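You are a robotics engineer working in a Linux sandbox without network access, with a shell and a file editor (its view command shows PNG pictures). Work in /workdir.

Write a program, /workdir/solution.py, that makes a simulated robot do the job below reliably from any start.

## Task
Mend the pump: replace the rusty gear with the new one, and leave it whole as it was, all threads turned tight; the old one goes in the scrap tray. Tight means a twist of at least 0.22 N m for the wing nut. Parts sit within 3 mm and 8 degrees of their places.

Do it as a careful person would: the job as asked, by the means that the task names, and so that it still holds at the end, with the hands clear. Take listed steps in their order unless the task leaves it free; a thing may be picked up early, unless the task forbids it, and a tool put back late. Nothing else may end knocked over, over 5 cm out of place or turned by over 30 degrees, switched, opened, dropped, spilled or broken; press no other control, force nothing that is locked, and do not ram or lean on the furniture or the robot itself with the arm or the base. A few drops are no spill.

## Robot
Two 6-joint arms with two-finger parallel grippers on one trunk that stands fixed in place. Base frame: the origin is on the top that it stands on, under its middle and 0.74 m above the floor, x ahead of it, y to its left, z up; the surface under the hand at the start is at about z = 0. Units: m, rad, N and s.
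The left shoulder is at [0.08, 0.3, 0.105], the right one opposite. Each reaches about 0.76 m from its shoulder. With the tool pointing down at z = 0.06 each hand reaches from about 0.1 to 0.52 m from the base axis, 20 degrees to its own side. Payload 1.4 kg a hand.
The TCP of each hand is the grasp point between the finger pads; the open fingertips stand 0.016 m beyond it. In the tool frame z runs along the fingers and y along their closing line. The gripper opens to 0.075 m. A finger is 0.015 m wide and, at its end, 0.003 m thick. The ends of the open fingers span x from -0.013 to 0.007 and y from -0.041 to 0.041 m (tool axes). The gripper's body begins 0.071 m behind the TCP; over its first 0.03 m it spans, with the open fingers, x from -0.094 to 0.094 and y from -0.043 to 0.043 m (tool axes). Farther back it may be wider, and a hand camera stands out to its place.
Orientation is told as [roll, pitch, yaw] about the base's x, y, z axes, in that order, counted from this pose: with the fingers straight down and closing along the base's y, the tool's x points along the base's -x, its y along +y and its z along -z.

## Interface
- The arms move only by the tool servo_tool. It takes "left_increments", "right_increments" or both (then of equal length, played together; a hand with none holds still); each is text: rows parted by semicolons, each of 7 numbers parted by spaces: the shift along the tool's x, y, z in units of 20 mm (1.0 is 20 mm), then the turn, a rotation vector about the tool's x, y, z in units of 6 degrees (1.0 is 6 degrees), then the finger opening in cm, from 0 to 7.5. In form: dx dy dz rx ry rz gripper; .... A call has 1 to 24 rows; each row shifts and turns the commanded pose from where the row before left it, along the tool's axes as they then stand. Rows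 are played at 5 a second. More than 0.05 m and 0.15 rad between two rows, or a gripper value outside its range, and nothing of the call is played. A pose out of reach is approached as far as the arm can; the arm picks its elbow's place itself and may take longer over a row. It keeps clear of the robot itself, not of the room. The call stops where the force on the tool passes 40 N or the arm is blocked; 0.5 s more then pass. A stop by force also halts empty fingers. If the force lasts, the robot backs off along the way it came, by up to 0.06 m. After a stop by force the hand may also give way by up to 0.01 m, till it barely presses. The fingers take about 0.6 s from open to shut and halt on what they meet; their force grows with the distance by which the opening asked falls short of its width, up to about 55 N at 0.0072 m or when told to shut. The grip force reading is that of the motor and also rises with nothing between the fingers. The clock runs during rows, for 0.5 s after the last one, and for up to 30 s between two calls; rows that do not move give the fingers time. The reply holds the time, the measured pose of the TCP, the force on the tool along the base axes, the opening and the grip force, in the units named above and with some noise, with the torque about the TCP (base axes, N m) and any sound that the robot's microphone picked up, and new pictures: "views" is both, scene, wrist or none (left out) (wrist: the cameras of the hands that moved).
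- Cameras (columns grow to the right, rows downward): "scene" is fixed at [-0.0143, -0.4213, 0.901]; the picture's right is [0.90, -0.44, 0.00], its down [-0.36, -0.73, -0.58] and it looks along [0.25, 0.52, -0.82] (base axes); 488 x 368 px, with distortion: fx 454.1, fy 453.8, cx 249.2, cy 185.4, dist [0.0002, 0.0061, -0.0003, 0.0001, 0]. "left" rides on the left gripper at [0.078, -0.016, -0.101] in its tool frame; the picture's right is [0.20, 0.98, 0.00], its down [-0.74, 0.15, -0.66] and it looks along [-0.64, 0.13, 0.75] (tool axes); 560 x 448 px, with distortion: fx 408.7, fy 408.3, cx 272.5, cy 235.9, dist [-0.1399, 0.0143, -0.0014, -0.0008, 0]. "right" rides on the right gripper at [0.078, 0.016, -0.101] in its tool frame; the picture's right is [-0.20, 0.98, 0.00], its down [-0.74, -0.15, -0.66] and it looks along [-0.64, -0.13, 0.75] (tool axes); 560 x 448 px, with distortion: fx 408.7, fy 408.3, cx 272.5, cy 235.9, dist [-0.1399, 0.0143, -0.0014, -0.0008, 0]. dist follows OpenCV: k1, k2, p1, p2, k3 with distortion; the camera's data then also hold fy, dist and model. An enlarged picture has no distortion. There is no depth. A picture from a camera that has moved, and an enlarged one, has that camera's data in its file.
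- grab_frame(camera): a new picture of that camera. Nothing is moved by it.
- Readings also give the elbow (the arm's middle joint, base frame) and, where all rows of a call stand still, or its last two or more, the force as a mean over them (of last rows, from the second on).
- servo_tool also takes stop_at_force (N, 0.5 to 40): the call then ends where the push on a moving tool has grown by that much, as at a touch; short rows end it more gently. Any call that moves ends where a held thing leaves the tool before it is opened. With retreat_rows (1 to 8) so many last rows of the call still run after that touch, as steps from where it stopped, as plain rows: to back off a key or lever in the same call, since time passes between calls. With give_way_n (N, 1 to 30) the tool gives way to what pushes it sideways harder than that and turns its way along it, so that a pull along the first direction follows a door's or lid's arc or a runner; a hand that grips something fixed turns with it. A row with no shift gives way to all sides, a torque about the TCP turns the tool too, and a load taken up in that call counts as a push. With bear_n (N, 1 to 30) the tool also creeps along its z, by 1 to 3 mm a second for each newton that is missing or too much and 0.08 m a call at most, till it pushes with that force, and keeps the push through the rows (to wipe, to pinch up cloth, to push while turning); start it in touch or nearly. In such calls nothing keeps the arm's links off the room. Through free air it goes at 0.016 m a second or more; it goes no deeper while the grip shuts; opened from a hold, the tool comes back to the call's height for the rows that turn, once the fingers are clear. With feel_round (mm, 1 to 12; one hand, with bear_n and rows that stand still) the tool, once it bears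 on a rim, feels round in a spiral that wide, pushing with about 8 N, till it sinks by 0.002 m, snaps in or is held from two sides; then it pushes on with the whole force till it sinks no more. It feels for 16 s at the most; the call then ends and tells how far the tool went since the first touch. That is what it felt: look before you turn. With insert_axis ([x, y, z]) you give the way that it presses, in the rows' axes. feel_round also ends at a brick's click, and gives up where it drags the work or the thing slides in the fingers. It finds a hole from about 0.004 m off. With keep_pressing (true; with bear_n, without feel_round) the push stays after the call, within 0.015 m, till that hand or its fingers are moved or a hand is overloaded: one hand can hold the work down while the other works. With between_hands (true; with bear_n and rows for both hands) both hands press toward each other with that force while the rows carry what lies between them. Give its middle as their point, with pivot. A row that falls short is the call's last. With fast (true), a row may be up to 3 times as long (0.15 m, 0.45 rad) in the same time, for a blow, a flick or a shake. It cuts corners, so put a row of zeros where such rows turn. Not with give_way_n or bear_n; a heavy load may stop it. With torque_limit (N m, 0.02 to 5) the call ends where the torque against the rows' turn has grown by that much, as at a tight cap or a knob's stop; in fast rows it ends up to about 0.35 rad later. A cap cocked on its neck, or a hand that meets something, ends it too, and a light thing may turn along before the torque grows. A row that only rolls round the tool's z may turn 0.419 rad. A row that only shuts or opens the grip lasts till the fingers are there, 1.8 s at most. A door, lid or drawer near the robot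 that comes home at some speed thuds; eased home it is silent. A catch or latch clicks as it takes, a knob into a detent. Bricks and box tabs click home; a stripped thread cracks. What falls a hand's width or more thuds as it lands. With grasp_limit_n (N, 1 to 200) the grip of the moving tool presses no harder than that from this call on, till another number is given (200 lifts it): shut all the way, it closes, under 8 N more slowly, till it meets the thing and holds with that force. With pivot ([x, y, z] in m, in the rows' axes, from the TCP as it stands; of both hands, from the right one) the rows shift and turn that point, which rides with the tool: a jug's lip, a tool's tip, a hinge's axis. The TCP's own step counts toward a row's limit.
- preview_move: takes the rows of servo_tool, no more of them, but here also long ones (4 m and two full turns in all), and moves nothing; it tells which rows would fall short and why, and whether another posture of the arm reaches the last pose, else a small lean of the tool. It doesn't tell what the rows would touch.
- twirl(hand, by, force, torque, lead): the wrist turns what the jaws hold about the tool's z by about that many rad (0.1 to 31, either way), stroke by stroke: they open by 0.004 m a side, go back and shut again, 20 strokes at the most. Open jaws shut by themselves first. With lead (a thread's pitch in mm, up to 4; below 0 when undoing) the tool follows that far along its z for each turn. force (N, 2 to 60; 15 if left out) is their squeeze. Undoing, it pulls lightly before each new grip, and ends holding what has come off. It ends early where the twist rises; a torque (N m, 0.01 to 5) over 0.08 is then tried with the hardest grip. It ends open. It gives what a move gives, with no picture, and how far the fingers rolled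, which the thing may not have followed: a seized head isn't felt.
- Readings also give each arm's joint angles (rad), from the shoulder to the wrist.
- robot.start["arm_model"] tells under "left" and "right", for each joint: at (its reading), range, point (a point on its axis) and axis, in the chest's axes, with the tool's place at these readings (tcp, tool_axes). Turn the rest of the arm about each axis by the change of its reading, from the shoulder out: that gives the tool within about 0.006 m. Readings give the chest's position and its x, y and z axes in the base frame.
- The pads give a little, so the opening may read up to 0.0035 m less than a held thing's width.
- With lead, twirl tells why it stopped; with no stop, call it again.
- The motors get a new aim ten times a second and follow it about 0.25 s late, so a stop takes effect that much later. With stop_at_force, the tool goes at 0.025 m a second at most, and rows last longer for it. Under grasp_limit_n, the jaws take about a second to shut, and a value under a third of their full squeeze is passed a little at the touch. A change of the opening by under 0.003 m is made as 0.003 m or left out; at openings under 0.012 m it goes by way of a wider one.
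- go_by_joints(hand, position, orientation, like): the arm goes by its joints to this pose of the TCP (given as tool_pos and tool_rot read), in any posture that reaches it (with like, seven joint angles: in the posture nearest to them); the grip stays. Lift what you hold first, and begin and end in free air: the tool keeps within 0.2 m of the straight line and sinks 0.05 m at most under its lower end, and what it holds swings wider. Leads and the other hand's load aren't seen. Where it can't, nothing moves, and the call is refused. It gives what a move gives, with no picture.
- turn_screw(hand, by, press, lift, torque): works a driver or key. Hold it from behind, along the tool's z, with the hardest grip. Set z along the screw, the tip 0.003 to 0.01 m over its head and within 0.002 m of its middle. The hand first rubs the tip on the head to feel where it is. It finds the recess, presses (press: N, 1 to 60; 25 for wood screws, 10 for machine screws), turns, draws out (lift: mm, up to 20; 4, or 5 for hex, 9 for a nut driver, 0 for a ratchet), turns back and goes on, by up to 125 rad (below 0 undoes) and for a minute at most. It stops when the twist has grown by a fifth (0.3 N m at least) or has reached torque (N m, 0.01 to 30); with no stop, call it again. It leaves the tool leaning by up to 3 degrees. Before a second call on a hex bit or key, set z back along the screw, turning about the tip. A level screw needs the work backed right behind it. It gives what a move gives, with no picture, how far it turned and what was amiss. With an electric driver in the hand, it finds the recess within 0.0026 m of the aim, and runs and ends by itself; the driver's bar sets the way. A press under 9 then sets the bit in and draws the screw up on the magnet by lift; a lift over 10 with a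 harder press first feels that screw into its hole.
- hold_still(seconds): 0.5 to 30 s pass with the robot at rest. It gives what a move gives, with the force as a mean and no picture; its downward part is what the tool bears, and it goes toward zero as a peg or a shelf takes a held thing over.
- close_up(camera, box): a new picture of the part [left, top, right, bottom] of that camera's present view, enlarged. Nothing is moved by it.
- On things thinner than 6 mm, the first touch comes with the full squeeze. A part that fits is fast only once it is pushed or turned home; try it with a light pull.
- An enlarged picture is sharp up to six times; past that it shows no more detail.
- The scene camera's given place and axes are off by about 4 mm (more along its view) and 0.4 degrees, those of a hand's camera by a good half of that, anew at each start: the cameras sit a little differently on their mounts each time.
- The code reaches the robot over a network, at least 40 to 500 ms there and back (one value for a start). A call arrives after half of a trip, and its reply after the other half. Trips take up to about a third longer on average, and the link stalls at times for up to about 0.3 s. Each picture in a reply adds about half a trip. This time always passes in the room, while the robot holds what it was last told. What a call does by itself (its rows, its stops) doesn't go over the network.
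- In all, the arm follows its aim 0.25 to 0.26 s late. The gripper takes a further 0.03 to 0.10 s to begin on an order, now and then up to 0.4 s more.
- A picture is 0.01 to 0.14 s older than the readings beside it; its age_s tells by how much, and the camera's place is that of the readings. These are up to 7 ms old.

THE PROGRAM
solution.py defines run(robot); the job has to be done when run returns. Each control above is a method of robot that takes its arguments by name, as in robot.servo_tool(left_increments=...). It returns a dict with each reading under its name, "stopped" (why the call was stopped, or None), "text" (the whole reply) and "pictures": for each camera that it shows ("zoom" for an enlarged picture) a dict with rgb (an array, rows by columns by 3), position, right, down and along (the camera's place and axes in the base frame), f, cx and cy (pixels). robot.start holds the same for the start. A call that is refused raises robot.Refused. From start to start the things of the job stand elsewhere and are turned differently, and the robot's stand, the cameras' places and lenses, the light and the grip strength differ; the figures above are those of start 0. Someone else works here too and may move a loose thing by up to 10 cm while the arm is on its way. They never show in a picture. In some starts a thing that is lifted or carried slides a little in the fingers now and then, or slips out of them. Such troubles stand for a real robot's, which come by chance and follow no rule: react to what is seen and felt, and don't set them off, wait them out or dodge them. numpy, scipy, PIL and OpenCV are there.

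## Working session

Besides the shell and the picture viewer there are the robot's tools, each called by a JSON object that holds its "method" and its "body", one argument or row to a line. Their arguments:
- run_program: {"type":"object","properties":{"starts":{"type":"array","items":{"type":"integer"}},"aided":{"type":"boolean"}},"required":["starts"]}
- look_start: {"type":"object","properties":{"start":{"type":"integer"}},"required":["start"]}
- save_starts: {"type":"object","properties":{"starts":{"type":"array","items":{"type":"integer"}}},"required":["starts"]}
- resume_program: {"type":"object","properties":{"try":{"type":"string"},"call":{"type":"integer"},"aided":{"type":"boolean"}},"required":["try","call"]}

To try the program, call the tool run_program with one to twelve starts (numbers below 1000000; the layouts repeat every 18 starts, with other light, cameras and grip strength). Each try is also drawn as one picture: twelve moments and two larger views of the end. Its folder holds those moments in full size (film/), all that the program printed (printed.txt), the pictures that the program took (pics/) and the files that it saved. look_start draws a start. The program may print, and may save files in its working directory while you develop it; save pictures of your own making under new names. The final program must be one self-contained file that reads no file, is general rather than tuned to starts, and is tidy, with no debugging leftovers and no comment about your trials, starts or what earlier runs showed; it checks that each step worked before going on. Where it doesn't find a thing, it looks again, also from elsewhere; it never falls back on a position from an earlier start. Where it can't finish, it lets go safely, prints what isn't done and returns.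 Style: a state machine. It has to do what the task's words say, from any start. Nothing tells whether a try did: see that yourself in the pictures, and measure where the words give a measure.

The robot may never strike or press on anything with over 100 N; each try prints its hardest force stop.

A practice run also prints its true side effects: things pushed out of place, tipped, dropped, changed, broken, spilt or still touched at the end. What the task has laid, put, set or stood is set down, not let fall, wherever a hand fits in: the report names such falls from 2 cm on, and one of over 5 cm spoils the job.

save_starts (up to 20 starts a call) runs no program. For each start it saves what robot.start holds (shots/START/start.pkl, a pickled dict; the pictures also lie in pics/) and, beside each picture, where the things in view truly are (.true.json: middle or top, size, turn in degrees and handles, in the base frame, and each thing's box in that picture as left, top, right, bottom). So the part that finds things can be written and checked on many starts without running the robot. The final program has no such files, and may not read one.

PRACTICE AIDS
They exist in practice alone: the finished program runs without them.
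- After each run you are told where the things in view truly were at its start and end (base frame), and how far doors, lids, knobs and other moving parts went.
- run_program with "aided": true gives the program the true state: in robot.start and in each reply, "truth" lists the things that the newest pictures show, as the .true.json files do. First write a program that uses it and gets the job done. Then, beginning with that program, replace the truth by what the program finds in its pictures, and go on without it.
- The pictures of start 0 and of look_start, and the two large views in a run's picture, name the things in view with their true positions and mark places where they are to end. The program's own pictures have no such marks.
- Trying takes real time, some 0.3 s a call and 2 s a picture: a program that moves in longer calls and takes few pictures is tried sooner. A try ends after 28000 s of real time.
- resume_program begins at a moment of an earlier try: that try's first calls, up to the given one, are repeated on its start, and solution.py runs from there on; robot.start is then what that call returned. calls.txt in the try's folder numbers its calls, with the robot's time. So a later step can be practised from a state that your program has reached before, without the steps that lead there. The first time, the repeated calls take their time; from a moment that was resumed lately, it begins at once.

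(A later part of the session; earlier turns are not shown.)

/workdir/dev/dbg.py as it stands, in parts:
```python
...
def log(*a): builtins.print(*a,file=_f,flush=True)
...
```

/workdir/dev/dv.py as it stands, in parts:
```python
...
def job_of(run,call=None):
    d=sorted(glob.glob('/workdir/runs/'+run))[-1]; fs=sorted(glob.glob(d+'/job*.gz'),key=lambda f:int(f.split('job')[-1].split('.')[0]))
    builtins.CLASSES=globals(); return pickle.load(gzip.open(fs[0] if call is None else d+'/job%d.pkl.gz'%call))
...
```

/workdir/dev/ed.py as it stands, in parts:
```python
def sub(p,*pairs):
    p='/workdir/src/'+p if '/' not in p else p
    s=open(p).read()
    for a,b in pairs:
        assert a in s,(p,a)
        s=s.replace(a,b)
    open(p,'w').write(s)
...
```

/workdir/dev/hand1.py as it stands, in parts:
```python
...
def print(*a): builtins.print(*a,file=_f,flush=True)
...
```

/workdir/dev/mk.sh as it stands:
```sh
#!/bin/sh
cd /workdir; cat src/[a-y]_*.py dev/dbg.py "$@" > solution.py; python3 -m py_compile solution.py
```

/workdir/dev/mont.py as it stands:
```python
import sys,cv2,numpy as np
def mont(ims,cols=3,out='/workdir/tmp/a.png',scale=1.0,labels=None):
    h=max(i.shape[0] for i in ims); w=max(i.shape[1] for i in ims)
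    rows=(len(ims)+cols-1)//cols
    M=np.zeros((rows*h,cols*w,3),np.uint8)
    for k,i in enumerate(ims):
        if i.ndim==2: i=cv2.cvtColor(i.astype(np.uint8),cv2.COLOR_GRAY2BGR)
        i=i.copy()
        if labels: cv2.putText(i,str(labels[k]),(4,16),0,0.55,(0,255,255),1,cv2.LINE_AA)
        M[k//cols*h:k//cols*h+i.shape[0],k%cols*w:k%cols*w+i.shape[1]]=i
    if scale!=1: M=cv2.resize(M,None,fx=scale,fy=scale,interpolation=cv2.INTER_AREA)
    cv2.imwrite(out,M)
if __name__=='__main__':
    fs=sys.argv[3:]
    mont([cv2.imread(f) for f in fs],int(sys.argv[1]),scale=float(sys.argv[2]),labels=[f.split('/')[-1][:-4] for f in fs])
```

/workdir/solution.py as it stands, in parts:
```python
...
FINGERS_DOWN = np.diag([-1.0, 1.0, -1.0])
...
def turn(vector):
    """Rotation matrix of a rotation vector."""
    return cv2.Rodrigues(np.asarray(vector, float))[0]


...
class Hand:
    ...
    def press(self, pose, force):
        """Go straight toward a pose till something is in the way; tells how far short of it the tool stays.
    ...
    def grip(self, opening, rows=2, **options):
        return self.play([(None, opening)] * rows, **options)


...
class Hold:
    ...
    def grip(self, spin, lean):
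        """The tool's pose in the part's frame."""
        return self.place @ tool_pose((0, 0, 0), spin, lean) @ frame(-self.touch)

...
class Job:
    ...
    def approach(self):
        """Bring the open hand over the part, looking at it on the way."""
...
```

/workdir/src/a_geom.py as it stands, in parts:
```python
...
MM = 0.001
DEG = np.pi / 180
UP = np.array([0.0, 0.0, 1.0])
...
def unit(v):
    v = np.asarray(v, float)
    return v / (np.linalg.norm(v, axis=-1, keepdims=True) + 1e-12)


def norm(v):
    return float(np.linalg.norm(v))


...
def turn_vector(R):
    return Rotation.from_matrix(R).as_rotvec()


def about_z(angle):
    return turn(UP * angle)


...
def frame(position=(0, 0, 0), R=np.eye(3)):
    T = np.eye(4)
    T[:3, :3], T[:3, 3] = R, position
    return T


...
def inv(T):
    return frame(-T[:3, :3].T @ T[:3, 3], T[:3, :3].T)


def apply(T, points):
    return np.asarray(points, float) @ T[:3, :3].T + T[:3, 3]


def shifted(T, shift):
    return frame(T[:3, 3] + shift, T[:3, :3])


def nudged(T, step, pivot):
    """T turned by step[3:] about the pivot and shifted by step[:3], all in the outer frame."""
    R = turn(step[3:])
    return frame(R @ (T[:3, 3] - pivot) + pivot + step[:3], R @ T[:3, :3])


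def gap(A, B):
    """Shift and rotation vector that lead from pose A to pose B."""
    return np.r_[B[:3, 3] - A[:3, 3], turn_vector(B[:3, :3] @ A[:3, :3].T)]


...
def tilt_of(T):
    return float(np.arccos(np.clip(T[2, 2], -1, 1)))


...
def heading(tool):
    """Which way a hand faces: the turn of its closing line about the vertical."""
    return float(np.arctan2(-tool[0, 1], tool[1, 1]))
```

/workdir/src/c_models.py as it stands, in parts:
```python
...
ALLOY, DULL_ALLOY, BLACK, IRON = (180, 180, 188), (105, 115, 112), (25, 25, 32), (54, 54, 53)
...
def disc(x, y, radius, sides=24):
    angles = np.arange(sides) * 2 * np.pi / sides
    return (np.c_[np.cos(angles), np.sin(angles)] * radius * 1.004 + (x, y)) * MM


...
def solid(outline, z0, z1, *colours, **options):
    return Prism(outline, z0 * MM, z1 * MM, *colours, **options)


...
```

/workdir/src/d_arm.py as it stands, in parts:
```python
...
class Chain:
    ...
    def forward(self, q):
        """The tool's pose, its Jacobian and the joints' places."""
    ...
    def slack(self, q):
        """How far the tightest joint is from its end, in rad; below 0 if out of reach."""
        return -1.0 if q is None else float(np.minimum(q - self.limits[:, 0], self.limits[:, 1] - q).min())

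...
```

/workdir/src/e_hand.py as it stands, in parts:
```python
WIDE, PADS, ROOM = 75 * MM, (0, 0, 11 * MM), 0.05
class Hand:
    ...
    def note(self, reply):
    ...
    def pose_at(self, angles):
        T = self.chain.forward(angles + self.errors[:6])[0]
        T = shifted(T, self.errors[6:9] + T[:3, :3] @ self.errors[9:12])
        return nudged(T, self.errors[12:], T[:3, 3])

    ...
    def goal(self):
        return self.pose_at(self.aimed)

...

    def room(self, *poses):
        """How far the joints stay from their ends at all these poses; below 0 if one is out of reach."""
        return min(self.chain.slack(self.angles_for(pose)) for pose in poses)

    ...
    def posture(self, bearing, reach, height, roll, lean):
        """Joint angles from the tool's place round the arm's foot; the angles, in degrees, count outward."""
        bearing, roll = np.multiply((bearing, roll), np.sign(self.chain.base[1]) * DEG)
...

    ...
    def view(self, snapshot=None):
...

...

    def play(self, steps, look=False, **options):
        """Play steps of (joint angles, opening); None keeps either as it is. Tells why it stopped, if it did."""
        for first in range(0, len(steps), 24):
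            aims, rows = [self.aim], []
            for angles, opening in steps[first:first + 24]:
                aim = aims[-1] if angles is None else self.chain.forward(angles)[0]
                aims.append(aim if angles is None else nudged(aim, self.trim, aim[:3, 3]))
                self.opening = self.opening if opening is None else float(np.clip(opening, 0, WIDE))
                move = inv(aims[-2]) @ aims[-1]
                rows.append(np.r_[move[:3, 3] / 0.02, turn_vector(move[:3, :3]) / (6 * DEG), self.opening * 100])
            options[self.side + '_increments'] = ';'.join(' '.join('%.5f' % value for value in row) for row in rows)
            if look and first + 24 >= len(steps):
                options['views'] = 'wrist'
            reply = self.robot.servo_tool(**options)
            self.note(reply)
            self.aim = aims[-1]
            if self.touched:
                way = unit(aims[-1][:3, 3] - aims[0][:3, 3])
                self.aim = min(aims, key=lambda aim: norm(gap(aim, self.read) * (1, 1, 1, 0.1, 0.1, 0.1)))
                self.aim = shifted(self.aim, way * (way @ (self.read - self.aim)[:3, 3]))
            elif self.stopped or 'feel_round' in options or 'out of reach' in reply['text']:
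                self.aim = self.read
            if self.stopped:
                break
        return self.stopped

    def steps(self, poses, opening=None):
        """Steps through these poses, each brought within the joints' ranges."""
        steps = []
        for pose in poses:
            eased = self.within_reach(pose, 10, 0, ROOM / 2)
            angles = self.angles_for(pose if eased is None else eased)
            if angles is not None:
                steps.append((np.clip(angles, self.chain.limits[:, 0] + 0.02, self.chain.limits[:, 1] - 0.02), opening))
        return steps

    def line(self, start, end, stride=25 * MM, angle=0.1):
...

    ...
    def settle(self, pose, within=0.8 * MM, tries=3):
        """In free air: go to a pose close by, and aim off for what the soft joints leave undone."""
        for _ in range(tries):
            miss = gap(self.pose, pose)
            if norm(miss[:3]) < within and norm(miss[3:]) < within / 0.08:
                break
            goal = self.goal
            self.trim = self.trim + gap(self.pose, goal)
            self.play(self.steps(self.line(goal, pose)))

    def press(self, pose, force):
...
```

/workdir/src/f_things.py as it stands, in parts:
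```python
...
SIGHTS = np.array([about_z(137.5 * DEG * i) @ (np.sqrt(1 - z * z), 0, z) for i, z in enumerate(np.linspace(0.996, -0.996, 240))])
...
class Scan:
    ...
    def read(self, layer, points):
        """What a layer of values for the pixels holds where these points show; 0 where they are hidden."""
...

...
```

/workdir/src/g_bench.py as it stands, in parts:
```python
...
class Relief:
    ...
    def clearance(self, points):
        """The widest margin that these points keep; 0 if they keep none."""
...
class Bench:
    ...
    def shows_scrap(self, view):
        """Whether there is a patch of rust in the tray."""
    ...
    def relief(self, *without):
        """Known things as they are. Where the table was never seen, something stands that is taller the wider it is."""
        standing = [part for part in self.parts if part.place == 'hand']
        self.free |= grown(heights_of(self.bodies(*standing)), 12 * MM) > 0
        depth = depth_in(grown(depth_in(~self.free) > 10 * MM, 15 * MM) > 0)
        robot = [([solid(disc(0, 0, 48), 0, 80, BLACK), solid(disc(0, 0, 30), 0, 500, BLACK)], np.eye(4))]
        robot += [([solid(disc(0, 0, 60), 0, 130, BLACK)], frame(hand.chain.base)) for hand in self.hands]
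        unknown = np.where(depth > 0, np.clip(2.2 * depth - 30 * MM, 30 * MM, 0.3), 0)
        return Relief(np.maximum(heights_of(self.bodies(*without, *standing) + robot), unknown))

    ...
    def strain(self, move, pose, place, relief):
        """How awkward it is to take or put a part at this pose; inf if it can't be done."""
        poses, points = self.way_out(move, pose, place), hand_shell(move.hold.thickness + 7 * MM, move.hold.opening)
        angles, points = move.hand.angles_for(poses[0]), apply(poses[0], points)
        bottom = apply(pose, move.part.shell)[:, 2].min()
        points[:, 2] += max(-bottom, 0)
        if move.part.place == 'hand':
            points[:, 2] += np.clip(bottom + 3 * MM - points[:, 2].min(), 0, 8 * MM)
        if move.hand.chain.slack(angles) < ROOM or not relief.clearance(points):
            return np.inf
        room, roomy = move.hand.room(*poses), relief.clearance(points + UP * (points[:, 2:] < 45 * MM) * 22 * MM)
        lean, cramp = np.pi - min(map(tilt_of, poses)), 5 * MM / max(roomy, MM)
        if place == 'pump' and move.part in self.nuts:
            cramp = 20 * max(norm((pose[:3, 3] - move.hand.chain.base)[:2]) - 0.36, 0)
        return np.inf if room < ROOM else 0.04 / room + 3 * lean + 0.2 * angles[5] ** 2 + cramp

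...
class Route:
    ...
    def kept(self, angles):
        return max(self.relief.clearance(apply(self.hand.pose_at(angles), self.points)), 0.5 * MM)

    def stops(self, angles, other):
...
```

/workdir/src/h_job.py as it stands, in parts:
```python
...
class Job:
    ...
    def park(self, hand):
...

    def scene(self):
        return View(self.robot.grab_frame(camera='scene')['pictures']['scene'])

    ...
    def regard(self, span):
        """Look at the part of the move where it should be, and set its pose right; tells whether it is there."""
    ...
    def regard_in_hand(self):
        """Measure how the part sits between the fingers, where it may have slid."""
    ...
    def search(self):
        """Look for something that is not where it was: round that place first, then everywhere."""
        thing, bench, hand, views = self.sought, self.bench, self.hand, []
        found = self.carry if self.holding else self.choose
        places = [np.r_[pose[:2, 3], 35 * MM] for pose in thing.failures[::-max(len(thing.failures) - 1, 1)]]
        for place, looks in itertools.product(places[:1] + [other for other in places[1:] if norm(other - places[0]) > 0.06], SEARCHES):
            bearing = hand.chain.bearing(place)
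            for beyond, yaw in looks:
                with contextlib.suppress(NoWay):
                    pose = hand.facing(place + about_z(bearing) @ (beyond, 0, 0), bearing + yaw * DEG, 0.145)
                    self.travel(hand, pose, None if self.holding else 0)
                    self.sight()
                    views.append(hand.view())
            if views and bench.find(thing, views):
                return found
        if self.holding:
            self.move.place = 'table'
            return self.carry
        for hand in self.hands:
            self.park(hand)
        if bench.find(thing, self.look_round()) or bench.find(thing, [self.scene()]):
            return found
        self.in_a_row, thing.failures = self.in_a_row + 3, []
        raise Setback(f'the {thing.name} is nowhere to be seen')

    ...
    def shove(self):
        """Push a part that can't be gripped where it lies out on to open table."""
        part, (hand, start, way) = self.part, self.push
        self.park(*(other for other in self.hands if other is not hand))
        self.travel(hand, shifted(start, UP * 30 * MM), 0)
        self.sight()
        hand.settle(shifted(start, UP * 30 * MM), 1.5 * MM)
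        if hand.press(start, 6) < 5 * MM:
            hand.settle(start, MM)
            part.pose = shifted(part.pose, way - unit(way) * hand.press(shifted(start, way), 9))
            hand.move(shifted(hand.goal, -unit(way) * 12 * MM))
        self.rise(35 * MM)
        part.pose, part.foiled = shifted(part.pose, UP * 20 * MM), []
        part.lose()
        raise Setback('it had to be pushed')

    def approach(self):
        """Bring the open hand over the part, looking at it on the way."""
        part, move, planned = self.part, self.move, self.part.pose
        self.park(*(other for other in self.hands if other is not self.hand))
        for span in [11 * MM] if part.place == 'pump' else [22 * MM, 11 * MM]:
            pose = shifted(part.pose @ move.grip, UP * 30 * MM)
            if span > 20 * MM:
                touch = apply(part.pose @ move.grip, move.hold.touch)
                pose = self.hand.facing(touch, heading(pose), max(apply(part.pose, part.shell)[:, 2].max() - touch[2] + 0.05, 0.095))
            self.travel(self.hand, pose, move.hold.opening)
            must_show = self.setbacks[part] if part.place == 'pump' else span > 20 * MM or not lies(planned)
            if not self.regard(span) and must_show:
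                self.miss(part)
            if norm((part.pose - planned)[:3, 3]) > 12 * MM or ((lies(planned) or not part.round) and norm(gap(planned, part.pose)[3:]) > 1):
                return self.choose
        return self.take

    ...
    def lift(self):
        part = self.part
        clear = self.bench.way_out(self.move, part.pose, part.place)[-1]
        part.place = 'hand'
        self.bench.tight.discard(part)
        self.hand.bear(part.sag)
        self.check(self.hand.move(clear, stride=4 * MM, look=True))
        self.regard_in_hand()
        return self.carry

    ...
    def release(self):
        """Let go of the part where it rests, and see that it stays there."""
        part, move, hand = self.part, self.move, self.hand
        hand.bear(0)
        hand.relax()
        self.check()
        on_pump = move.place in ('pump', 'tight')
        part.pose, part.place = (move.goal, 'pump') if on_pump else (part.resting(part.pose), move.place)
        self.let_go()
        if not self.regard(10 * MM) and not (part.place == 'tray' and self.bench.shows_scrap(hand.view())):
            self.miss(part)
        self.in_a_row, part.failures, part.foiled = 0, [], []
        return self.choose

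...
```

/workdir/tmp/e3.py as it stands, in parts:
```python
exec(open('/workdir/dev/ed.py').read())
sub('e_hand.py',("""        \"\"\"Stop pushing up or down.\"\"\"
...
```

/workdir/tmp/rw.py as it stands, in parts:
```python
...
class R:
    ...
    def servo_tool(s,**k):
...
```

```bash
cd /workdir; cp -r src src_bak6; grep -c "out of reach" runs/021*/log.txt | tr '\n' ' '; cat dev/ed.py; cat > tmp/e1.py <<'E'
exec(open('/workdir/dev/ed.py').read())
s=open('/workdir/src/e_hand.py').read()
a=s.index("    def play(self"); b=s.index("    def steps(self")
s=s[:a]+'''    def play(self, steps, look=False, **options):
        """Play steps of (joint angles, opening); None keeps either as it is. Tells why it stopped, if it did."""
        rows, longest = [(self.aim, self.opening)], np.array([48 * MM, 0.145]) * (3 if options.get('fast') else 1)
        for angles, opening in steps:
            before, held = rows[-1]
            aim = before if angles is None else self.chain.forward(angles)[0]
            aims = self.line(before, aim if angles is None else nudged(aim, self.trim, aim[:3, 3]), *longest)
            rows += [(aim, held if opening is None else float(np.clip(opening, 0, WIDE))) for aim in aims]
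        for first in range(1, len(rows), 24):
            more = first + 24 < len(rows)
            reached = self.send(rows[first:first + 24], **options, **({'views': 'wrist'} if look and not more else {}))
            if more and not reached:
                return self.stopped or 'the arm fell short'
        return self.stopped if steps else None

    def send(self, rows, **options):
        """One call with rows of (aim, opening); tells whether all were played in full."""
        aims, lines = [self.aim, *(aim for aim, _ in rows)], []
        for before, (aim, opening) in zip(aims, rows):
            move = inv(before) @ aim
            numbers = np.r_[move[:3, 3] / 0.02, turn_vector(move[:3, :3]) / (6 * DEG), opening * 100]
            lines.append(' '.join(f'{number:.5f}' for number in numbers))
        reply = self.robot.servo_tool(**{self.side + '_increments': ';'.join(lines)}, **options)
        self.note(reply)
        self.aim, self.opening = rows[-1]
        short = bool(self.stopped) or 'out of reach' in reply['text']
        if self.touched:
            way = unit(aims[-1][:3, 3] - aims[0][:3, 3])
            self.aim = min(aims, key=lambda aim: norm(gap(aim, self.read) * (1, 1, 1, 0.1, 0.1, 0.1)))
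            self.aim = shifted(self.aim, way * (way @ (self.read - self.aim)[:3, 3]))
        elif short or 'feel_round' in options:
            self.aim = self.read
        return not short

'''+s[b:]
open('/workdir/src/e_hand.py','w').write(s)
sub('/workdir/src/e_hand.py',
('''        """In free air: go to a pose close by, and aim off for what the soft joints leave undone."""''','''        """Go to a pose close by, and aim off for what the soft joints leave undone; back off at a touch."""'''),
('''            goal = self.goal
            self.trim = self.trim + gap(self.pose, goal)
            self.play(self.steps(self.line(goal, pose)))
''','''            goal, trim, force = self.goal, self.trim, self.force
            self.trim = trim + gap(self.pose, goal)
            if self.play(self.steps(self.line(goal, pose))) or norm(self.force - force) > 16:
                self.trim = trim
                self.play(self.steps([goal]))
                break
'''),
('''    def room(self, *poses):''','''    def bulk(self, angles):
        """Points round the forearm and the wrist's motors at a posture."""
        elbow, hinge, side = self.chain.forward(angles)[2][2:5]
        centres, radii = np.vstack([np.linspace(elbow, hinge, 9), side]), np.r_[np.full(8, 26), 38, 56] * MM
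        return (centres[:, None] + radii[:, None, None] * SIGHTS[100::4]).reshape(-1, 3)

    def room(self, *poses):'''))
sub('/workdir/src/g_bench.py',
('''        robot = [([solid(disc(0, 0, 48), 0, 80, BLACK), solid(disc(0, 0, 30), 0, 500, BLACK)], np.eye(4))]
        robot += [([solid(disc(0, 0, 60), 0, 130, BLACK)], frame(hand.chain.base)) for hand in self.hands]
''','''        robot = [([solid(disc(0, 0, 50), 0, 80, BLACK), solid(disc(0, 0, 44), 0, 500, BLACK)], np.eye(4))]
        robot += [([solid(disc(0, 0, 94), 0, 130, BLACK)], frame(hand.chain.base)) for hand in self.hands]
'''),
('''        if move.hand.chain.slack(angles) < ROOM or not relief.clearance(points):
''','''        if move.hand.chain.slack(angles) < ROOM or not relief.clearance(points) or not relief.clearance(move.hand.bulk(angles)):
'''),
('''        return max(self.relief.clearance(apply(self.hand.pose_at(angles), self.points)), 0.5 * MM)
''','''        points = np.vstack([apply(self.hand.pose_at(angles), self.points), self.hand.bulk(angles)])
        return max(self.relief.clearance(points), 0.5 * MM)
'''))
sub('/workdir/src/h_job.py',
('''    def scene(self):''','''    def park_other(self):
        self.park(*(hand for hand in self.hands if hand is not self.hand))

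    def scene(self):'''),
('''        self.park(*(other for other in self.hands if other is not hand))
''','''        self.park_other()
'''),
('''        self.park(*(other for other in self.hands if other is not self.hand))
''','''        self.park_other()
'''),
('''            bearing = hand.chain.bearing(place)
''','''            self.park_other()
            bearing = hand.chain.bearing(place)
'''),
('''        self.regard_in_hand()
        hand.settle(shifted(move.goal, UP * 25 * MM)''','''        facing = heading(move.goal @ move.grip)
        self.regard_in_hand()
        move.goal = frame(move.goal[:3, 3], about_z(facing - heading(move.goal @ move.grip)) @ move.goal[:3, :3])
        hand.settle(shifted(move.goal, UP * 25 * MM)'''),
('''        if not self.regard(10 * MM) and not (part.place == 'tray' and self.bench.shows_scrap(hand.view())):
''','''        hidden = part.place == 'table' and tilt_of(hand.pose) < 145 * DEG
        if not (self.regard(10 * MM) or hidden or (part.place == 'tray' and self.bench.shows_scrap(hand.view()))):
'''))
E
python3 tmp/e1.py; export OMP_NUM_THREADS=1; (timeout 560 python3 tmp/pl3.py 0 2 4 5 7 8 11 13 16 > tmp/o1.txt 2>&1 &  timeout 560 python3 tmp/pl3.py 1 3 6 9 10 12 14 15 17 > tmp/o2.txt 2>&1; wait); cat tmp/o1.txt tmp/o2.txt
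```

```text
runs/021_start150/log.txt:0 runs/021_start151/log.txt:0 runs/021_start152/log.txt:0 runs/021_start153/log.txt:0 runs/021_start154/log.txt:0 runs/021_start155/log.txt:0 runs/021_start156/log.txt:0 runs/021_start157/log.txt:1 runs/021_start158/log.txt:0 runs/021_start159/log.txt:0 runs/021_start160/log.txt:0 runs/021_start161/log.txt:0 
def sub(p,*pairs):
    p='/workdir/src/'+p if '/' not in p else p
    s=open(p).read()
    for a,b in pairs:
        assert a in s,(p,a)
        s=s.replace(a,b)
    open(p,'w').write(s)
def cut(p,a,b,new):
    p='/workdir/src/'+p if '/' not in p else p
    s=open(p).read(); i=s.index(a); j=s.index(b,i); open(p,'w').write(s[:i]+new+s[j:])
0 31s route 25s max 9.7 rows 874 
2 27s route 18s max 1.5 rows 855 new g>pu* | new g>pu*
4 17s route 11s max 0.9 rows 621 
5 18s route 11s max 1.6 rows 714 
7 16s route 11s max 1.1 rows 694 
8 19s route 13s max 1.6 rows 688 
11 18s route 11s max 1.3 rows 700 
13 19s route 11s max 1.0 rows 684 
16 17s route 11s max 1.1 rows 714 
1 18s route 12s max 1.2 rows 730 
3 17s route 11s max 1.2 rows 680 
6 16s route 10s max 1.0 rows 645 
9 17s route 11s max 1.4 rows 646 
10 17s route 11s max 0.9 rows 620 
12 17s route 10s max 0.8 rows 833 
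14 20s route 13s max 1.4 rows 684 
15 20s route 14s max 2.2 rows 708 
17 23s route 16s max 1.7 rows 696 
```

```bash
cd /workdir; cat > tmp/fj.py <<'E'
import re,glob,numpy as np
ds=[]
for f in sorted(glob.glob('/workdir/runs/02[0-2]*/log.txt')):
    last={}; st=''
    for l in open(f):
        if l[:1].isupper(): st=l.split()[0]+' '+l.split()[1]
        m=re.match(r' #(\d+) (\w) t\d+ n(\d+) (\[[^\]]*\]).* F\[([^\]]*)\] Tz\S+ w\S+ (.*)',l)
        if not m: continue
        F=np.array(m[5].split(),float); s=m[2]
        if s in last and m[3]=='1' and 'stop\'' not in m[6] and st.split()[0] in('TAKE','INSERT','SET_DOWN','SHOVE'):
            d=np.linalg.norm(F-last[s]); ds.append(d)
            if d>13: print(f[14:27],st,m[1],m[4],F,'%.0f'%d)
        last[s]=F
print(len(ds),np.percentile(ds,[50,90,99,99.5]))
E
python3 tmp/fj.py | tail -40
```

```text
Traceback (most recent call last):
  File "/workdir/tmp/fj.py", line 6, in <module>
    if l[:1].isupper(): st=l.split()[0]+' '+l.split()[1]
                                            ~~~~~~~~~^^^
IndexError: list index out of range
```

```bash
cd /workdir; sed -i "s/st=l.split()\[0\]+' '+l.split()\[1\]/st=' '.join(l.split()[:2])/; s/st.split()\[0\] in/st.split(' ')[0] in/" tmp/fj.py; python3 tmp/fj.py | tail -40
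```

```text
020_start135/ TAKE cover 293 [100.4 64.6 26.5] [ 0.6 -3.9 23.8] 21
020_start139/ TAKE new 282 [123.4 -158.1 64.9] [-1.   5.5 -0.7] 13
020_start139/ TAKE new 283 [123.0 -155.0 61.5] [ 0.1 -8.6  0.6] 14
021_start154/ SET_DOWN rusty 200 [386.4 -70.0 91.7] [ 4.8 -6.2  0.9] 13
021_start155/ TAKE wing 390 [318.9 -73.1 46.8] [ 4.7 -5.  -0.3] 14
022_start163/ TAKE new 106 [460.4 82.5 52.8] [-7.  -2.6 -0.4] 13
022_start163/ TAKE washer 403 [497.9 -14.4 24.1] [-4.9 -4.   0. ] 13
022_start167/ TAKE wing 436 [149.5 121.5 16.3] [ 1.5 16.2 29.6] 27
022_start167/ TAKE wing 440 [150.0 121.6 17.5] [ 0.1  7.6 13.6] 16
022_start167/ TAKE wing 442 [149.1 122.2 15.4] [ 2.5 16.6 29.2] 25
3207 [ 2.7202941   6.19935469  9.84035506 11.06780914]
```

```bash
cd /workdir; export OMP_NUM_THREADS=1; cat > tmp/rw.py <<'E'
exec(open('/workdir/dev/dv.py').read())
class R:
    class Refused(Exception): pass
    def __init__(s,j): s.j=j; s.cmd={h.side:h.aim for h in j.hands}; s.n=0
    def servo_tool(s,**k):
        key=[x for x in k if 'increments' in x][0]; side=key.split('_')[0]
        rows=np.array([[float(x) for x in r.split()] for r in k[key].split(';')]); T=s.cmd[side]
        for r in rows: T=T@frame(r[:3]*.02,turn(r[3:6]*6*DEG))
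        s.cmd[side]=T; print(side,len(rows),'max %.1f %.3f'%(np.linalg.norm(rows[:,:3],axis=1).max()*20,np.linalg.norm(rows[:,3:6],axis=1).max()*6*DEG),{a:b for a,b in k.items() if a!=key})
        return {side+'_tool_pos':T[:3,3],side+'_tool_rot':Rotation.from_matrix(T[:3,:3]@FINGERS_DOWN).as_euler('xyz'),side+'_width':rows[-1,6]/100,side+'_force':np.zeros(3),side+'_ft_torque':np.zeros(3),'text':'','stopped':None,side+'_joint angles':np.zeros(7)}
    def grab_frame(s,**k): raise s.Refused()
j=job_of('022_start168',75); j.robot=R(j)
for h in j.hands: h.robot=j.robot
try: j.approach()
except R.Refused: print('picture')
h=j.hand; h.settle(shifted(h.pose,UP*.004)); print(h.press(shifted(h.goal,-UP*.03),4)); h.grip(.02); print(h.play([]))
E
python3 tmp/rw.py; ./dev/mk.sh; python3 -m pyflakes solution.py 2>&1 | head
```

```text
right 7 max 25.5 0.054 {}
right 24 max 21.8 0.073 {}
right 1 max 0.0 0.000 {'views': 'wrist'}
picture
right 1 max 4.0 0.000 {}
right 12 max 2.5 0.000 {'stop_at_force': 4.0}
-4.307291979022045e-08
right 2 max 0.0 0.000 {}
None
python3.13: No module named pyflakes
```

{"method": "run_program", "body": {
  "starts": [198,199,200,201,202,203,204,205,206,207,209,211],
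  "aided": false
}}

```text
start 198: the program ran to its end; ended at 1257 s after 486 calls; force stops 0; side effects: none; picture: runs/023_start198/film.png
truly, at the start (base frame, m): drive gear middle [0.24, 0.135, 0.058], turned -90.0 degrees; new gear middle [0.066, -0.141, 0.033], turned -76.0 degrees; wear plate middle [0.24, 0.12, 0.059], turned -90.0 degrees; pump cover middle [0.24, 0.12, 0.077], turned -90.0 degrees; thick washer middle [0.24, 0.182, 0.089], turned -90.0 degrees; thick washer middle [0.24, 0.058, 0.089], turned -90.0 degrees; wing nut middle [0.24, 0.182, 0.104], turned -90.0 degrees; wing nut middle [0.24, 0.058, 0.104], turned -90.0 degrees; scrap top [0.377, -0.161, 0.004], turned -117.0 degrees; pump leaflet middle [0.447, 0.208, 0.133], turned -81.0 degrees; scrap tray middle [0.377, -0.161, 0.018], turned -117.0 degrees; gear block middle [0.16, -0.145, 0.013], turned -90.0 degrees; wiper roll middle [0.54, 0.62, 0.095], turned -90.0 degrees
truly, at the end (base frame, m): drive gear middle [0.24, 0.135, 0.058], turned -90.0 degrees; wear plate middle [0.24, 0.12, 0.059], turned -90.0 degrees; pump cover middle [0.24, 0.12, 0.077], turned -90.0 degrees; thick washer middle [0.24, 0.182, 0.089], turned 157.0 degrees; thick washer middle [0.239, 0.058, 0.089], turned -132.0 degrees; wing nut middle [0.24, 0.182, 0.104], turned -157.0 degrees; wing nut middle [0.24, 0.058, 0.104], turned 6.0 degrees; rusty gear middle [0.382, -0.16, 0.037], turned -140.0 degrees; scrap top [0.379, -0.16, 0.004], turned -117.0 degrees; gear block middle [0.16, -0.145, 0.013], turned -90.0 degrees; pump leaflet middle [0.447, 0.208, 0.133], turned -81.0 degrees; scrap tray middle [0.379, -0.16, 0.018], turned -117.0 degrees; wiper roll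 middle [0.54, 0.62, 0.095], turned -90.0 degrees
new gear: the new gear is not where it was
The pump is mended, and the rusty gear is in the scrap tray.

start 199: the program ran to its end; ended at 1136 s after 484 calls; force stops 0; side effects: none; picture: runs/023_start199/film.png
truly, at the start (base frame, m): drive gear middle [0.34, 0.135, 0.058], turned -90.0 degrees; new gear middle [0.252, 0.019, 0.033], turned 174.0 degrees; wear plate middle [0.34, 0.12, 0.059], turned -90.0 degrees; pump cover middle [0.34, 0.12, 0.077], turned -90.0 degrees; thick washer middle [0.34, 0.182, 0.089], turned -90.0 degrees; thick washer middle [0.34, 0.058, 0.089], turned -90.0 degrees; wing nut middle [0.34, 0.182, 0.104], turned -90.0 degrees; wing nut middle [0.34, 0.058, 0.104], turned -90.0 degrees; scrap top [0.41, -0.156, 0.004], turned -93.0 degrees; scrap tray middle [0.41, -0.156, 0.018], turned -93.0 degrees; gear block middle [0.26, -0.145, 0.013], turned -90.0 degrees; pump leaflet middle [0.64, 0.008, 0.133], turned -88.0 degrees; wiper roll middle [0.64, 0.62, 0.095], turned -90.0 degrees
truly, at the end (base frame, m): drive gear middle [0.34, 0.135, 0.058], turned -90.0 degrees; wear plate middle [0.34, 0.12, 0.059], turned -90.0 degrees; pump cover middle [0.34, 0.12, 0.077], turned -90.0 degrees; thick washer middle [0.339, 0.182, 0.089], turned -86.0 degrees; thick washer middle [0.34, 0.058, 0.089], turned 153.0 degrees; wing nut middle [0.34, 0.182, 0.104], turned 35.0 degrees; wing nut middle [0.34, 0.058, 0.104], turned 17.0 degrees; rusty gear middle [0.409, -0.156, 0.037], turned -138.0 degrees; scrap top [0.411, -0.156, 0.004], turned -93.0 degrees; gear block middle [0.26, -0.145, 0.013], turned -90.0 degrees; scrap tray middle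 [0.411, -0.156, 0.018], turned -93.0 degrees
The pump is mended, and the rusty gear is in the scrap tray.

start 200: the program ran to its end; ended at 1383 s after 521 calls; force stops 0; side effects: none; picture: runs/023_start200/film.png
truly, at the start (base frame, m): drive gear middle [0.34, 0.235, 0.058], turned -90.0 degrees; new gear middle [0.305, -0.041, 0.017], turned 69.0 degrees; wear plate middle [0.34, 0.22, 0.059], turned -90.0 degrees; pump cover middle [0.34, 0.22, 0.077], turned -90.0 degrees; thick washer middle [0.34, 0.282, 0.089], turned -90.0 degrees; thick washer middle [0.34, 0.158, 0.089], turned -90.0 degrees; wing nut middle [0.34, 0.282, 0.104], turned -90.0 degrees; wing nut middle [0.34, 0.158, 0.104], turned -90.0 degrees; scrap top [0.393, -0.015, 0.004], turned -77.0 degrees; pump leaflet middle [0.594, 0.219, 0.133], turned -85.0 degrees; scrap tray middle [0.393, -0.015, 0.018], turned -77.0 degrees; gear block middle [0.224, -0.052, 0.013], turned -101.0 degrees
truly, at the end (base frame, m): drive gear middle [0.34, 0.235, 0.058], turned -90.0 degrees; wear plate middle [0.34, 0.22, 0.059], turned -90.0 degrees; pump cover middle [0.34, 0.22, 0.077], turned -90.0 degrees; thick washer middle [0.339, 0.282, 0.089], turned -96.0 degrees; thick washer middle [0.34, 0.157, 0.089], turned -69.0 degrees; wing nut middle [0.34, 0.282, 0.104], turned 52.0 degrees; wing nut middle [0.34, 0.158, 0.104], turned 30.0 degrees; rusty gear middle [0.39, 0.009, 0.037], turned -24.0 degrees; scrap top [0.393, -0.015, 0.004], turned -77.0 degrees; gear block middle [0.224, -0.052, 0.013], turned -101.0 degrees; pump leaflet middle [0.594, 0.219, 0.133], turned -85.0 degrees; scrap tray middle [0.393, -0.015, 0.018], turned -77.0 degrees
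new gear: the new gear is not where it was
washer: it does not go down to its seat
The pump is mended, and the rusty gear is in the scrap tray.

start 201: the program ran to its end; ended at 1183 s after 484 calls; force stops 0; side effects: none; picture: runs/023_start201/film.png
truly, at the start (base frame, m): drive gear middle [0.34, 0.135, 0.058], turned -90.0 degrees; new gear middle [0.186, 0.187, 0.033], turned 130.0 degrees; wear plate middle [0.34, 0.12, 0.059], turned -90.0 degrees; pump cover middle [0.34, 0.12, 0.077], turned -90.0 degrees; thick washer middle [0.34, 0.182, 0.089], turned -90.0 degrees; thick washer middle [0.34, 0.058, 0.089], turned -90.0 degrees; wing nut middle [0.34, 0.182, 0.104], turned -90.0 degrees; wing nut middle [0.34, 0.058, 0.104], turned -90.0 degrees; scrap top [0.421, -0.149, 0.004], turned -63.0 degrees; pump leaflet middle [0.552, 0.201, 0.133], turned -100.0 degrees; scrap tray middle [0.421, -0.149, 0.018], turned -63.0 degrees; gear block middle [0.26, -0.145, 0.013], turned -90.0 degrees; wiper roll middle [0.64, 0.62, 0.095], turned -90.0 degrees
truly, at the end (base frame, m): drive gear middle [0.34, 0.135, 0.058], turned -90.0 degrees; wear plate middle [0.34, 0.12, 0.059], turned -90.0 degrees; pump cover middle [0.34, 0.12, 0.077], turned -90.0 degrees; thick washer middle [0.34, 0.182, 0.089], turned 172.0 degrees; thick washer middle [0.34, 0.058, 0.089], turned -99.0 degrees; wing nut middle [0.34, 0.182, 0.104], turned 38.0 degrees; wing nut middle [0.34, 0.058, 0.104], turned 16.0 degrees; rusty gear middle [0.422, -0.15, 0.037], turned -139.0 degrees; scrap top [0.423, -0.148, 0.004], turned -63.0 degrees; gear block middle [0.26, -0.145, 0.013], turned -90.0 degrees; scrap tray middle [0.423,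 -0.148, 0.018], turned -63.0 degrees; pump leaflet middle [0.553, 0.201, 0.133], turned -100.0 degrees
wing nut: the wing nut is not where it was
The pump is mended, and the rusty gear is in the scrap tray.

start 202: the program ran to its end; ended at 1062 s after 458 calls; force stops 0; side effects: none; picture: runs/023_start202/film.png
truly, at the start (base frame, m): new gear middle [0.161, 0.139, 0.033], turned 154.0 degrees; wear plate middle [0.34, 0.17, 0.059], turned -90.0 degrees; pump cover middle [0.34, 0.17, 0.077], turned -90.0 degrees; thick washer middle [0.34, 0.232, 0.089], turned -90.0 degrees; wing nut middle [0.34, 0.108, 0.104], turned -90.0 degrees; scrap top [0.404, -0.135, 0.004], turned -84.0 degrees; pump leaflet middle [0.576, 0.283, 0.133], turned -108.0 degrees; scrap tray middle [0.404, -0.135, 0.018], turned -84.0 degrees; gear block middle [0.26, -0.095, 0.013], turned -90.0 degrees; wiper roll middle [0.64, 0.67, 0.095], turned -90.0 degrees
truly, at the end (base frame, m): drive gear middle [0.34, 0.186, 0.058], turned -90.0 degrees; wear plate middle [0.34, 0.17, 0.059], turned -90.0 degrees; pump cover middle [0.34, 0.17, 0.077], turned -90.0 degrees; thick washer middle [0.34, 0.232, 0.089], turned -90.0 degrees; thick washer middle [0.34, 0.108, 0.089], turned 161.0 degrees; wing nut middle [0.34, 0.232, 0.104], turned 42.0 degrees; wing nut middle [0.34, 0.108, 0.104], turned 23.0 degrees; rusty gear middle [0.406, -0.11, 0.037], turned -31.0 degrees; gear block middle [0.26, -0.095, 0.013], turned -90.0 degrees; scrap tray middle [0.405, -0.135, 0.018], turned -84.0 degrees; pump leaflet middle [0.576, 0.283, 0.133], turned -108.0 degrees
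The pump is mended, and the rusty gear is in the scrap tray.

start 203: the program ran to its end; ended at 1446 s after 600 calls; force stops 0; side effects: none; picture: runs/023_start203/film.png
truly, at the start (base frame, m): drive gear middle [0.29, 0.085, 0.058], turned -90.0 degrees; new gear middle [0.172, 0.055, 0.033], turned 0.0 degrees; wear plate middle [0.29, 0.07, 0.059], turned -90.0 degrees; pump cover middle [0.29, 0.07, 0.077], turned -90.0 degrees; thick washer middle [0.29, 0.132, 0.089], turned -90.0 degrees; thick washer middle [0.29, 0.008, 0.089], turned -90.0 degrees; wing nut middle [0.29, 0.132, 0.104], turned -90.0 degrees; wing nut middle [0.29, 0.008, 0.104], turned -90.0 degrees; pump leaflet middle [0.509, 0.182, 0.133], turned -86.0 degrees; scrap tray middle [0.364, -0.15, 0.018], turned -100.0 degrees; gear block middle [0.21, -0.195, 0.013], turned -90.0 degrees; wiper roll middle [0.59, 0.57, 0.095], turned -90.0 degrees
truly, at the end (base frame, m): drive gear middle [0.29, 0.085, 0.058], turned -90.0 degrees; wear plate middle [0.29, 0.07, 0.059], turned -90.0 degrees; pump cover middle [0.29, 0.07, 0.077], turned -90.0 degrees; thick washer middle [0.29, 0.132, 0.089], turned 151.0 degrees; thick washer middle [0.29, 0.008, 0.089], turned 132.0 degrees; wing nut middle [0.29, 0.132, 0.104], turned -159.0 degrees; wing nut middle [0.29, 0.008, 0.104], turned -1.0 degrees; rusty gear middle [0.366, -0.152, 0.037], turned -2.0 degrees; scrap top [0.364, -0.15, 0.004], turned -100.0 degrees; gear block middle [0.21, -0.195, 0.013], turned -90.0 degrees; scrap tray middle [0.364, -0.15, 0.018], turned -100.0 degrees; pump leaflet middle [0.509, 0.182, 0.133], turned -86.0 degrees; wiper roll middle [0.59, 0.57, 0.095],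 turned -90.0 degrees
wear plate: it slipped out of the fingers
wear plate: it slipped out of the fingers
wing nut: the wing nut is not where it was
wing nut: the fingers missed it
wing nut: the fingers missed it
wing nut: the fingers missed it
wing nut: it had to be pushed
wing nut: it had to be pushed
The pump is mended, and the rusty gear is in the scrap tray.

start 204: the program ran to its end; ended at 1240 s after 511 calls; force stops 0; side effects: none; picture: runs/023_start204/film.png
truly, at the start (base frame, m): drive gear middle [0.34, 0.085, 0.058], turned -90.0 degrees; new gear middle [0.435, 0.035, 0.033], turned -17.0 degrees; wear plate middle [0.34, 0.07, 0.059], turned -90.0 degrees; pump cover middle [0.34, 0.07, 0.077], turned -90.0 degrees; thick washer middle [0.34, 0.132, 0.089], turned -90.0 degrees; thick washer middle [0.34, 0.008, 0.089], turned -90.0 degrees; wing nut middle [0.34, 0.132, 0.104], turned -90.0 degrees; wing nut middle [0.34, 0.008, 0.104], turned -90.0 degrees; scrap top [0.414, -0.174, 0.004], turned -95.0 degrees; scrap tray middle [0.414, -0.174, 0.018], turned -95.0 degrees; gear block middle [0.26, -0.195, 0.013], turned -90.0 degrees; pump leaflet middle [0.601, 0.131, 0.133], turned -86.0 degrees; wiper roll middle [0.64, 0.57, 0.095], turned -90.0 degrees
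truly, at the end (base frame, m): drive gear middle [0.34, 0.085, 0.058], turned -90.0 degrees; wear plate middle [0.34, 0.07, 0.059], turned -90.0 degrees; pump cover middle [0.34, 0.07, 0.077], turned -90.0 degrees; thick washer middle [0.34, 0.132, 0.089], turned 178.0 degrees; thick washer middle [0.34, 0.009, 0.089], turned 150.0 degrees; wing nut middle [0.34, 0.132, 0.104], turned 27.0 degrees; wing nut middle [0.34, 0.008, 0.104], turned 10.0 degrees; rusty gear middle [0.417, -0.175, 0.037], turned -148.0 degrees; scrap top [0.414, -0.174, 0.004], turned -95.0 degrees; gear block middle [0.26, -0.195, 0.013], turned -90.0 degrees; scrap tray middle [0.414, -0.174, 0.018], turned -95.0 degrees
wing nut: the wing nut is not where it was
The pump is mended, and the rusty gear is in the scrap tray.

start 205: the program ran to its end; ended at 1122 s after 461 calls; force stops 0; side effects: none; picture: runs/023_start205/film.png
truly, at the start (base frame, m): drive gear middle [0.34, 0.135, 0.058], turned -90.0 degrees; new gear middle [0.163, 0.101, 0.033], turned -170.0 degrees; wear plate middle [0.34, 0.12, 0.059], turned -90.0 degrees; pump cover middle [0.34, 0.12, 0.077], turned -90.0 degrees; thick washer middle [0.34, 0.182, 0.089], turned -90.0 degrees; thick washer middle [0.34, 0.058, 0.089], turned -90.0 degrees; wing nut middle [0.34, 0.182, 0.104], turned -90.0 degrees; wing nut middle [0.34, 0.058, 0.104], turned -90.0 degrees; scrap top [0.458, -0.167, 0.004], turned -67.0 degrees; scrap tray middle [0.458, -0.167, 0.018], turned -67.0 degrees; pump leaflet middle [0.54, 0.162, 0.133], turned -87.0 degrees; gear block middle [0.26, -0.145, 0.013], turned -90.0 degrees; wiper roll middle [0.64, 0.62, 0.095], turned -90.0 degrees
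truly, at the end (base frame, m): drive gear middle [0.34, 0.135, 0.058], turned -90.0 degrees; wear plate middle [0.34, 0.12, 0.059], turned -90.0 degrees; pump cover middle [0.34, 0.12, 0.077], turned -90.0 degrees; thick washer middle [0.34, 0.183, 0.089], turned -98.0 degrees; thick washer middle [0.34, 0.058, 0.089], turned -84.0 degrees; wing nut middle [0.34, 0.182, 0.104], turned 32.0 degrees; wing nut middle [0.34, 0.058, 0.104], turned 12.0 degrees; rusty gear middle [0.455, -0.168, 0.037], turned -144.0 degrees; scrap top [0.459, -0.167, 0.004], turned -67.0 degrees; gear block middle [0.26, -0.145, 0.013], turned -90.0 degrees; scrap tray middle [0.459, -0.167, 0.018], turned -67.0 degrees; pump leaflet middle [0.54, 0.162, 0.133], turned -87.0 degrees
wing nut: the wing nut is not where it was
The pump is mended, and the rusty gear is in the scrap tray.

start 206: the program ran to its end; ended at 1168 s after 533 calls; force stops 0; side effects: none; picture: runs/023_start206/film.png
truly, at the start (base frame, m): drive gear middle [0.34, 0.135, 0.058], turned -90.0 degrees; new gear middle [0.22, 0.186, 0.033], turned -95.0 degrees; wear plate middle [0.34, 0.12, 0.059], turned -90.0 degrees; pump cover middle [0.34, 0.12, 0.077], turned -90.0 degrees; thick washer middle [0.34, 0.182, 0.089], turned -90.0 degrees; thick washer middle [0.34, 0.058, 0.089], turned -90.0 degrees; wing nut middle [0.34, 0.182, 0.104], turned -90.0 degrees; wing nut middle [0.34, 0.058, 0.104], turned -90.0 degrees; scrap top [0.453, -0.137, 0.004], turned -56.0 degrees; pump leaflet middle [0.58, 0.214, 0.133], turned -84.0 degrees; scrap tray middle [0.453, -0.137, 0.018], turned -56.0 degrees; gear block middle [0.26, -0.145, 0.013], turned -90.0 degrees; wiper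 roll middle [0.64, 0.62, 0.095], turned -90.0 degrees
truly, at the end (base frame, m): drive gear middle [0.34, 0.135, 0.058], turned -90.0 degrees; wear plate middle [0.34, 0.12, 0.059], turned -90.0 degrees; pump cover middle [0.34, 0.12, 0.077], turned -90.0 degrees; thick washer middle [0.339, 0.182, 0.089], turned -99.0 degrees; thick washer middle [0.34, 0.058, 0.089], turned -66.0 degrees; wing nut middle [0.34, 0.182, 0.104], turned 37.0 degrees; wing nut middle [0.34, 0.058, 0.104], turned 17.0 degrees; rusty gear middle [0.454, -0.135, 0.037], turned -142.0 degrees; scrap top [0.455, -0.136, 0.004], turned -57.0 degrees; gear block middle [0.26, -0.145, 0.013], turned -90.0 degrees; scrap tray middle [0.455, -0.136, 0.018], turned -57.0 degrees; pump leaflet middle [0.58, 0.214, 0.133], turned -84.0 degrees
cover: the cover is not where it was
The pump is mended, and the rusty gear is in the scrap tray.

start 207: the program ran to its end; ended at 1208 s after 454 calls; force stops 0; side effects: none; picture: runs/023_start207/film.png
truly, at the start (base frame, m): drive gear middle [0.24, 0.135, 0.058], turned -90.0 degrees; new gear middle [0.348, 0.054, 0.033], turned 14.0 degrees; wear plate middle [0.24, 0.12, 0.059], turned -90.0 degrees; pump cover middle [0.24, 0.12, 0.077], turned -90.0 degrees; thick washer middle [0.24, 0.182, 0.089], turned -90.0 degrees; thick washer middle [0.24, 0.058, 0.089], turned -90.0 degrees; wing nut middle [0.24, 0.182, 0.104], turned -90.0 degrees; wing nut middle [0.24, 0.058, 0.104], turned -90.0 degrees; scrap top [0.295, -0.116, 0.004], turned -78.0 degrees; pump leaflet middle [0.499, 0.2, 0.133], turned -86.0 degrees; scrap tray middle [0.295, -0.116, 0.018], turned -78.0 degrees; gear block middle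 [0.16, -0.145, 0.013], turned -90.0 degrees; wiper roll middle [0.54, 0.62, 0.095], turned -90.0 degrees
truly, at the end (base frame, m): drive gear middle [0.24, 0.135, 0.058], turned -90.0 degrees; wear plate middle [0.24, 0.12, 0.059], turned -90.0 degrees; pump cover middle [0.24, 0.12, 0.077], turned -90.0 degrees; thick washer middle [0.24, 0.182, 0.089], turned 142.0 degrees; thick washer middle [0.241, 0.058, 0.089], turned -82.0 degrees; wing nut middle [0.24, 0.182, 0.104], turned 23.0 degrees; wing nut middle [0.24, 0.058, 0.104], turned 5.0 degrees; rusty gear middle [0.289, -0.092, 0.037], turned -42.0 degrees; scrap top [0.295, -0.116, 0.004], turned -78.0 degrees; gear block middle [0.16, -0.145, 0.013], turned -90.0 degrees; scrap tray middle [0.295, -0.116, 0.018], turned -78.0 degrees; pump leaflet middle [0.499, 0.2, 0.133], turned -86.0 degrees
The pump is mended, and the rusty gear is in the scrap tray.

start 209: the program ran to its end; ended at 1127 s after 480 calls; force stops 0; side effects: none; picture: runs/023_start209/film.png
truly, at the start (base frame, m): drive gear middle [0.34, 0.085, 0.058], turned -90.0 degrees; new gear middle [0.202, -0.006, 0.033], turned 131.0 degrees; wear plate middle [0.34, 0.07, 0.059], turned -90.0 degrees; pump cover middle [0.34, 0.07, 0.077], turned -90.0 degrees; thick washer middle [0.34, 0.132, 0.089], turned -90.0 degrees; thick washer middle [0.34, 0.008, 0.089], turned -90.0 degrees; wing nut middle [0.34, 0.132, 0.104], turned -90.0 degrees; wing nut middle [0.34, 0.008, 0.104], turned -90.0 degrees; scrap top [0.379, -0.235, 0.004], turned -100.0 degrees; scrap tray middle [0.379, -0.235, 0.018], turned -100.0 degrees; gear block middle [0.26, -0.195, 0.013], turned -90.0 degrees;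 pump leaflet middle [0.568, -0.015, 0.133], turned -90.0 degrees; wiper roll middle [0.64, 0.57, 0.095], turned -90.0 degrees
truly, at the end (base frame, m): drive gear middle [0.34, 0.085, 0.058], turned -90.0 degrees; wear plate middle [0.34, 0.07, 0.059], turned -90.0 degrees; pump cover middle [0.34, 0.07, 0.077], turned -90.0 degrees; thick washer middle [0.34, 0.131, 0.089], turned 158.0 degrees; thick washer middle [0.34, 0.008, 0.089], turned 60.0 degrees; wing nut middle [0.34, 0.132, 0.104], turned 26.0 degrees; wing nut middle [0.34, 0.008, 0.104], turned -164.0 degrees; rusty gear middle [0.381, -0.235, 0.037], turned -152.0 degrees; scrap top [0.38, -0.234, 0.004], turned -100.0 degrees; gear block middle [0.26, -0.195, 0.013], turned -90.0 degrees; scrap tray middle [0.38, -0.234, 0.018], turned -100.0 degrees
The pump is mended, and the rusty gear is in the scrap tray.

start 211: the program ran to its end; ended at 1210 s after 514 calls; force stops 0; side effects: none; picture: runs/023_start211/film.png
truly, at the start (base frame, m): drive gear middle [0.336, 0.067, 0.058], turned -135.0 degrees; new gear middle [0.429, 0.023, 0.033], turned -29.0 degrees; wear plate middle [0.325, 0.057, 0.059], turned -135.0 degrees; pump cover middle [0.325, 0.057, 0.077], turned -135.0 degrees; thick washer middle [0.369, 0.1, 0.089], turned -135.0 degrees; thick washer middle [0.281, 0.013, 0.089], turned -135.0 degrees; wing nut middle [0.369, 0.1, 0.104], turned -135.0 degrees; wing nut middle [0.281, 0.013, 0.104], turned -135.0 degrees; scrap top [0.256, -0.12, 0.004], turned -4.0 degrees; scrap tray middle [0.256, -0.12, 0.018], turned -4.0 degrees; pump leaflet middle [0.534, -0.145, 0.133], turned -135.0 degrees; gear block middle [0.081, -0.074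, 0.013], turned -135.0 degrees
truly, at the end (base frame, m): drive gear middle [0.336, 0.067, 0.058], turned -135.0 degrees; wear plate middle [0.325, 0.056, 0.059], turned -135.0 degrees; pump cover middle [0.325, 0.057, 0.077], turned -135.0 degrees; thick washer middle [0.37, 0.1, 0.089], turned -129.0 degrees; thick washer middle [0.281, 0.012, 0.089], turned 179.0 degrees; wing nut middle [0.369, 0.1, 0.104], turned 24.0 degrees; wing nut middle [0.281, 0.013, 0.104], turned -8.0 degrees; rusty gear middle [0.249, -0.117, 0.037], turned -48.0 degrees; scrap top [0.256, -0.12, 0.004], turned -4.0 degrees; scrap tray middle [0.256, -0.12, 0.018], turned -4.0 degrees; gear block middle [0.081, -0.074, 0.013], turned -135.0 degrees; pump leaflet middle [0.534, -0.145, 0.133], turned -135.0 degrees
washer: it does not go down to its seat
The pump is mended, and the rusty gear is in the scrap tray.
```

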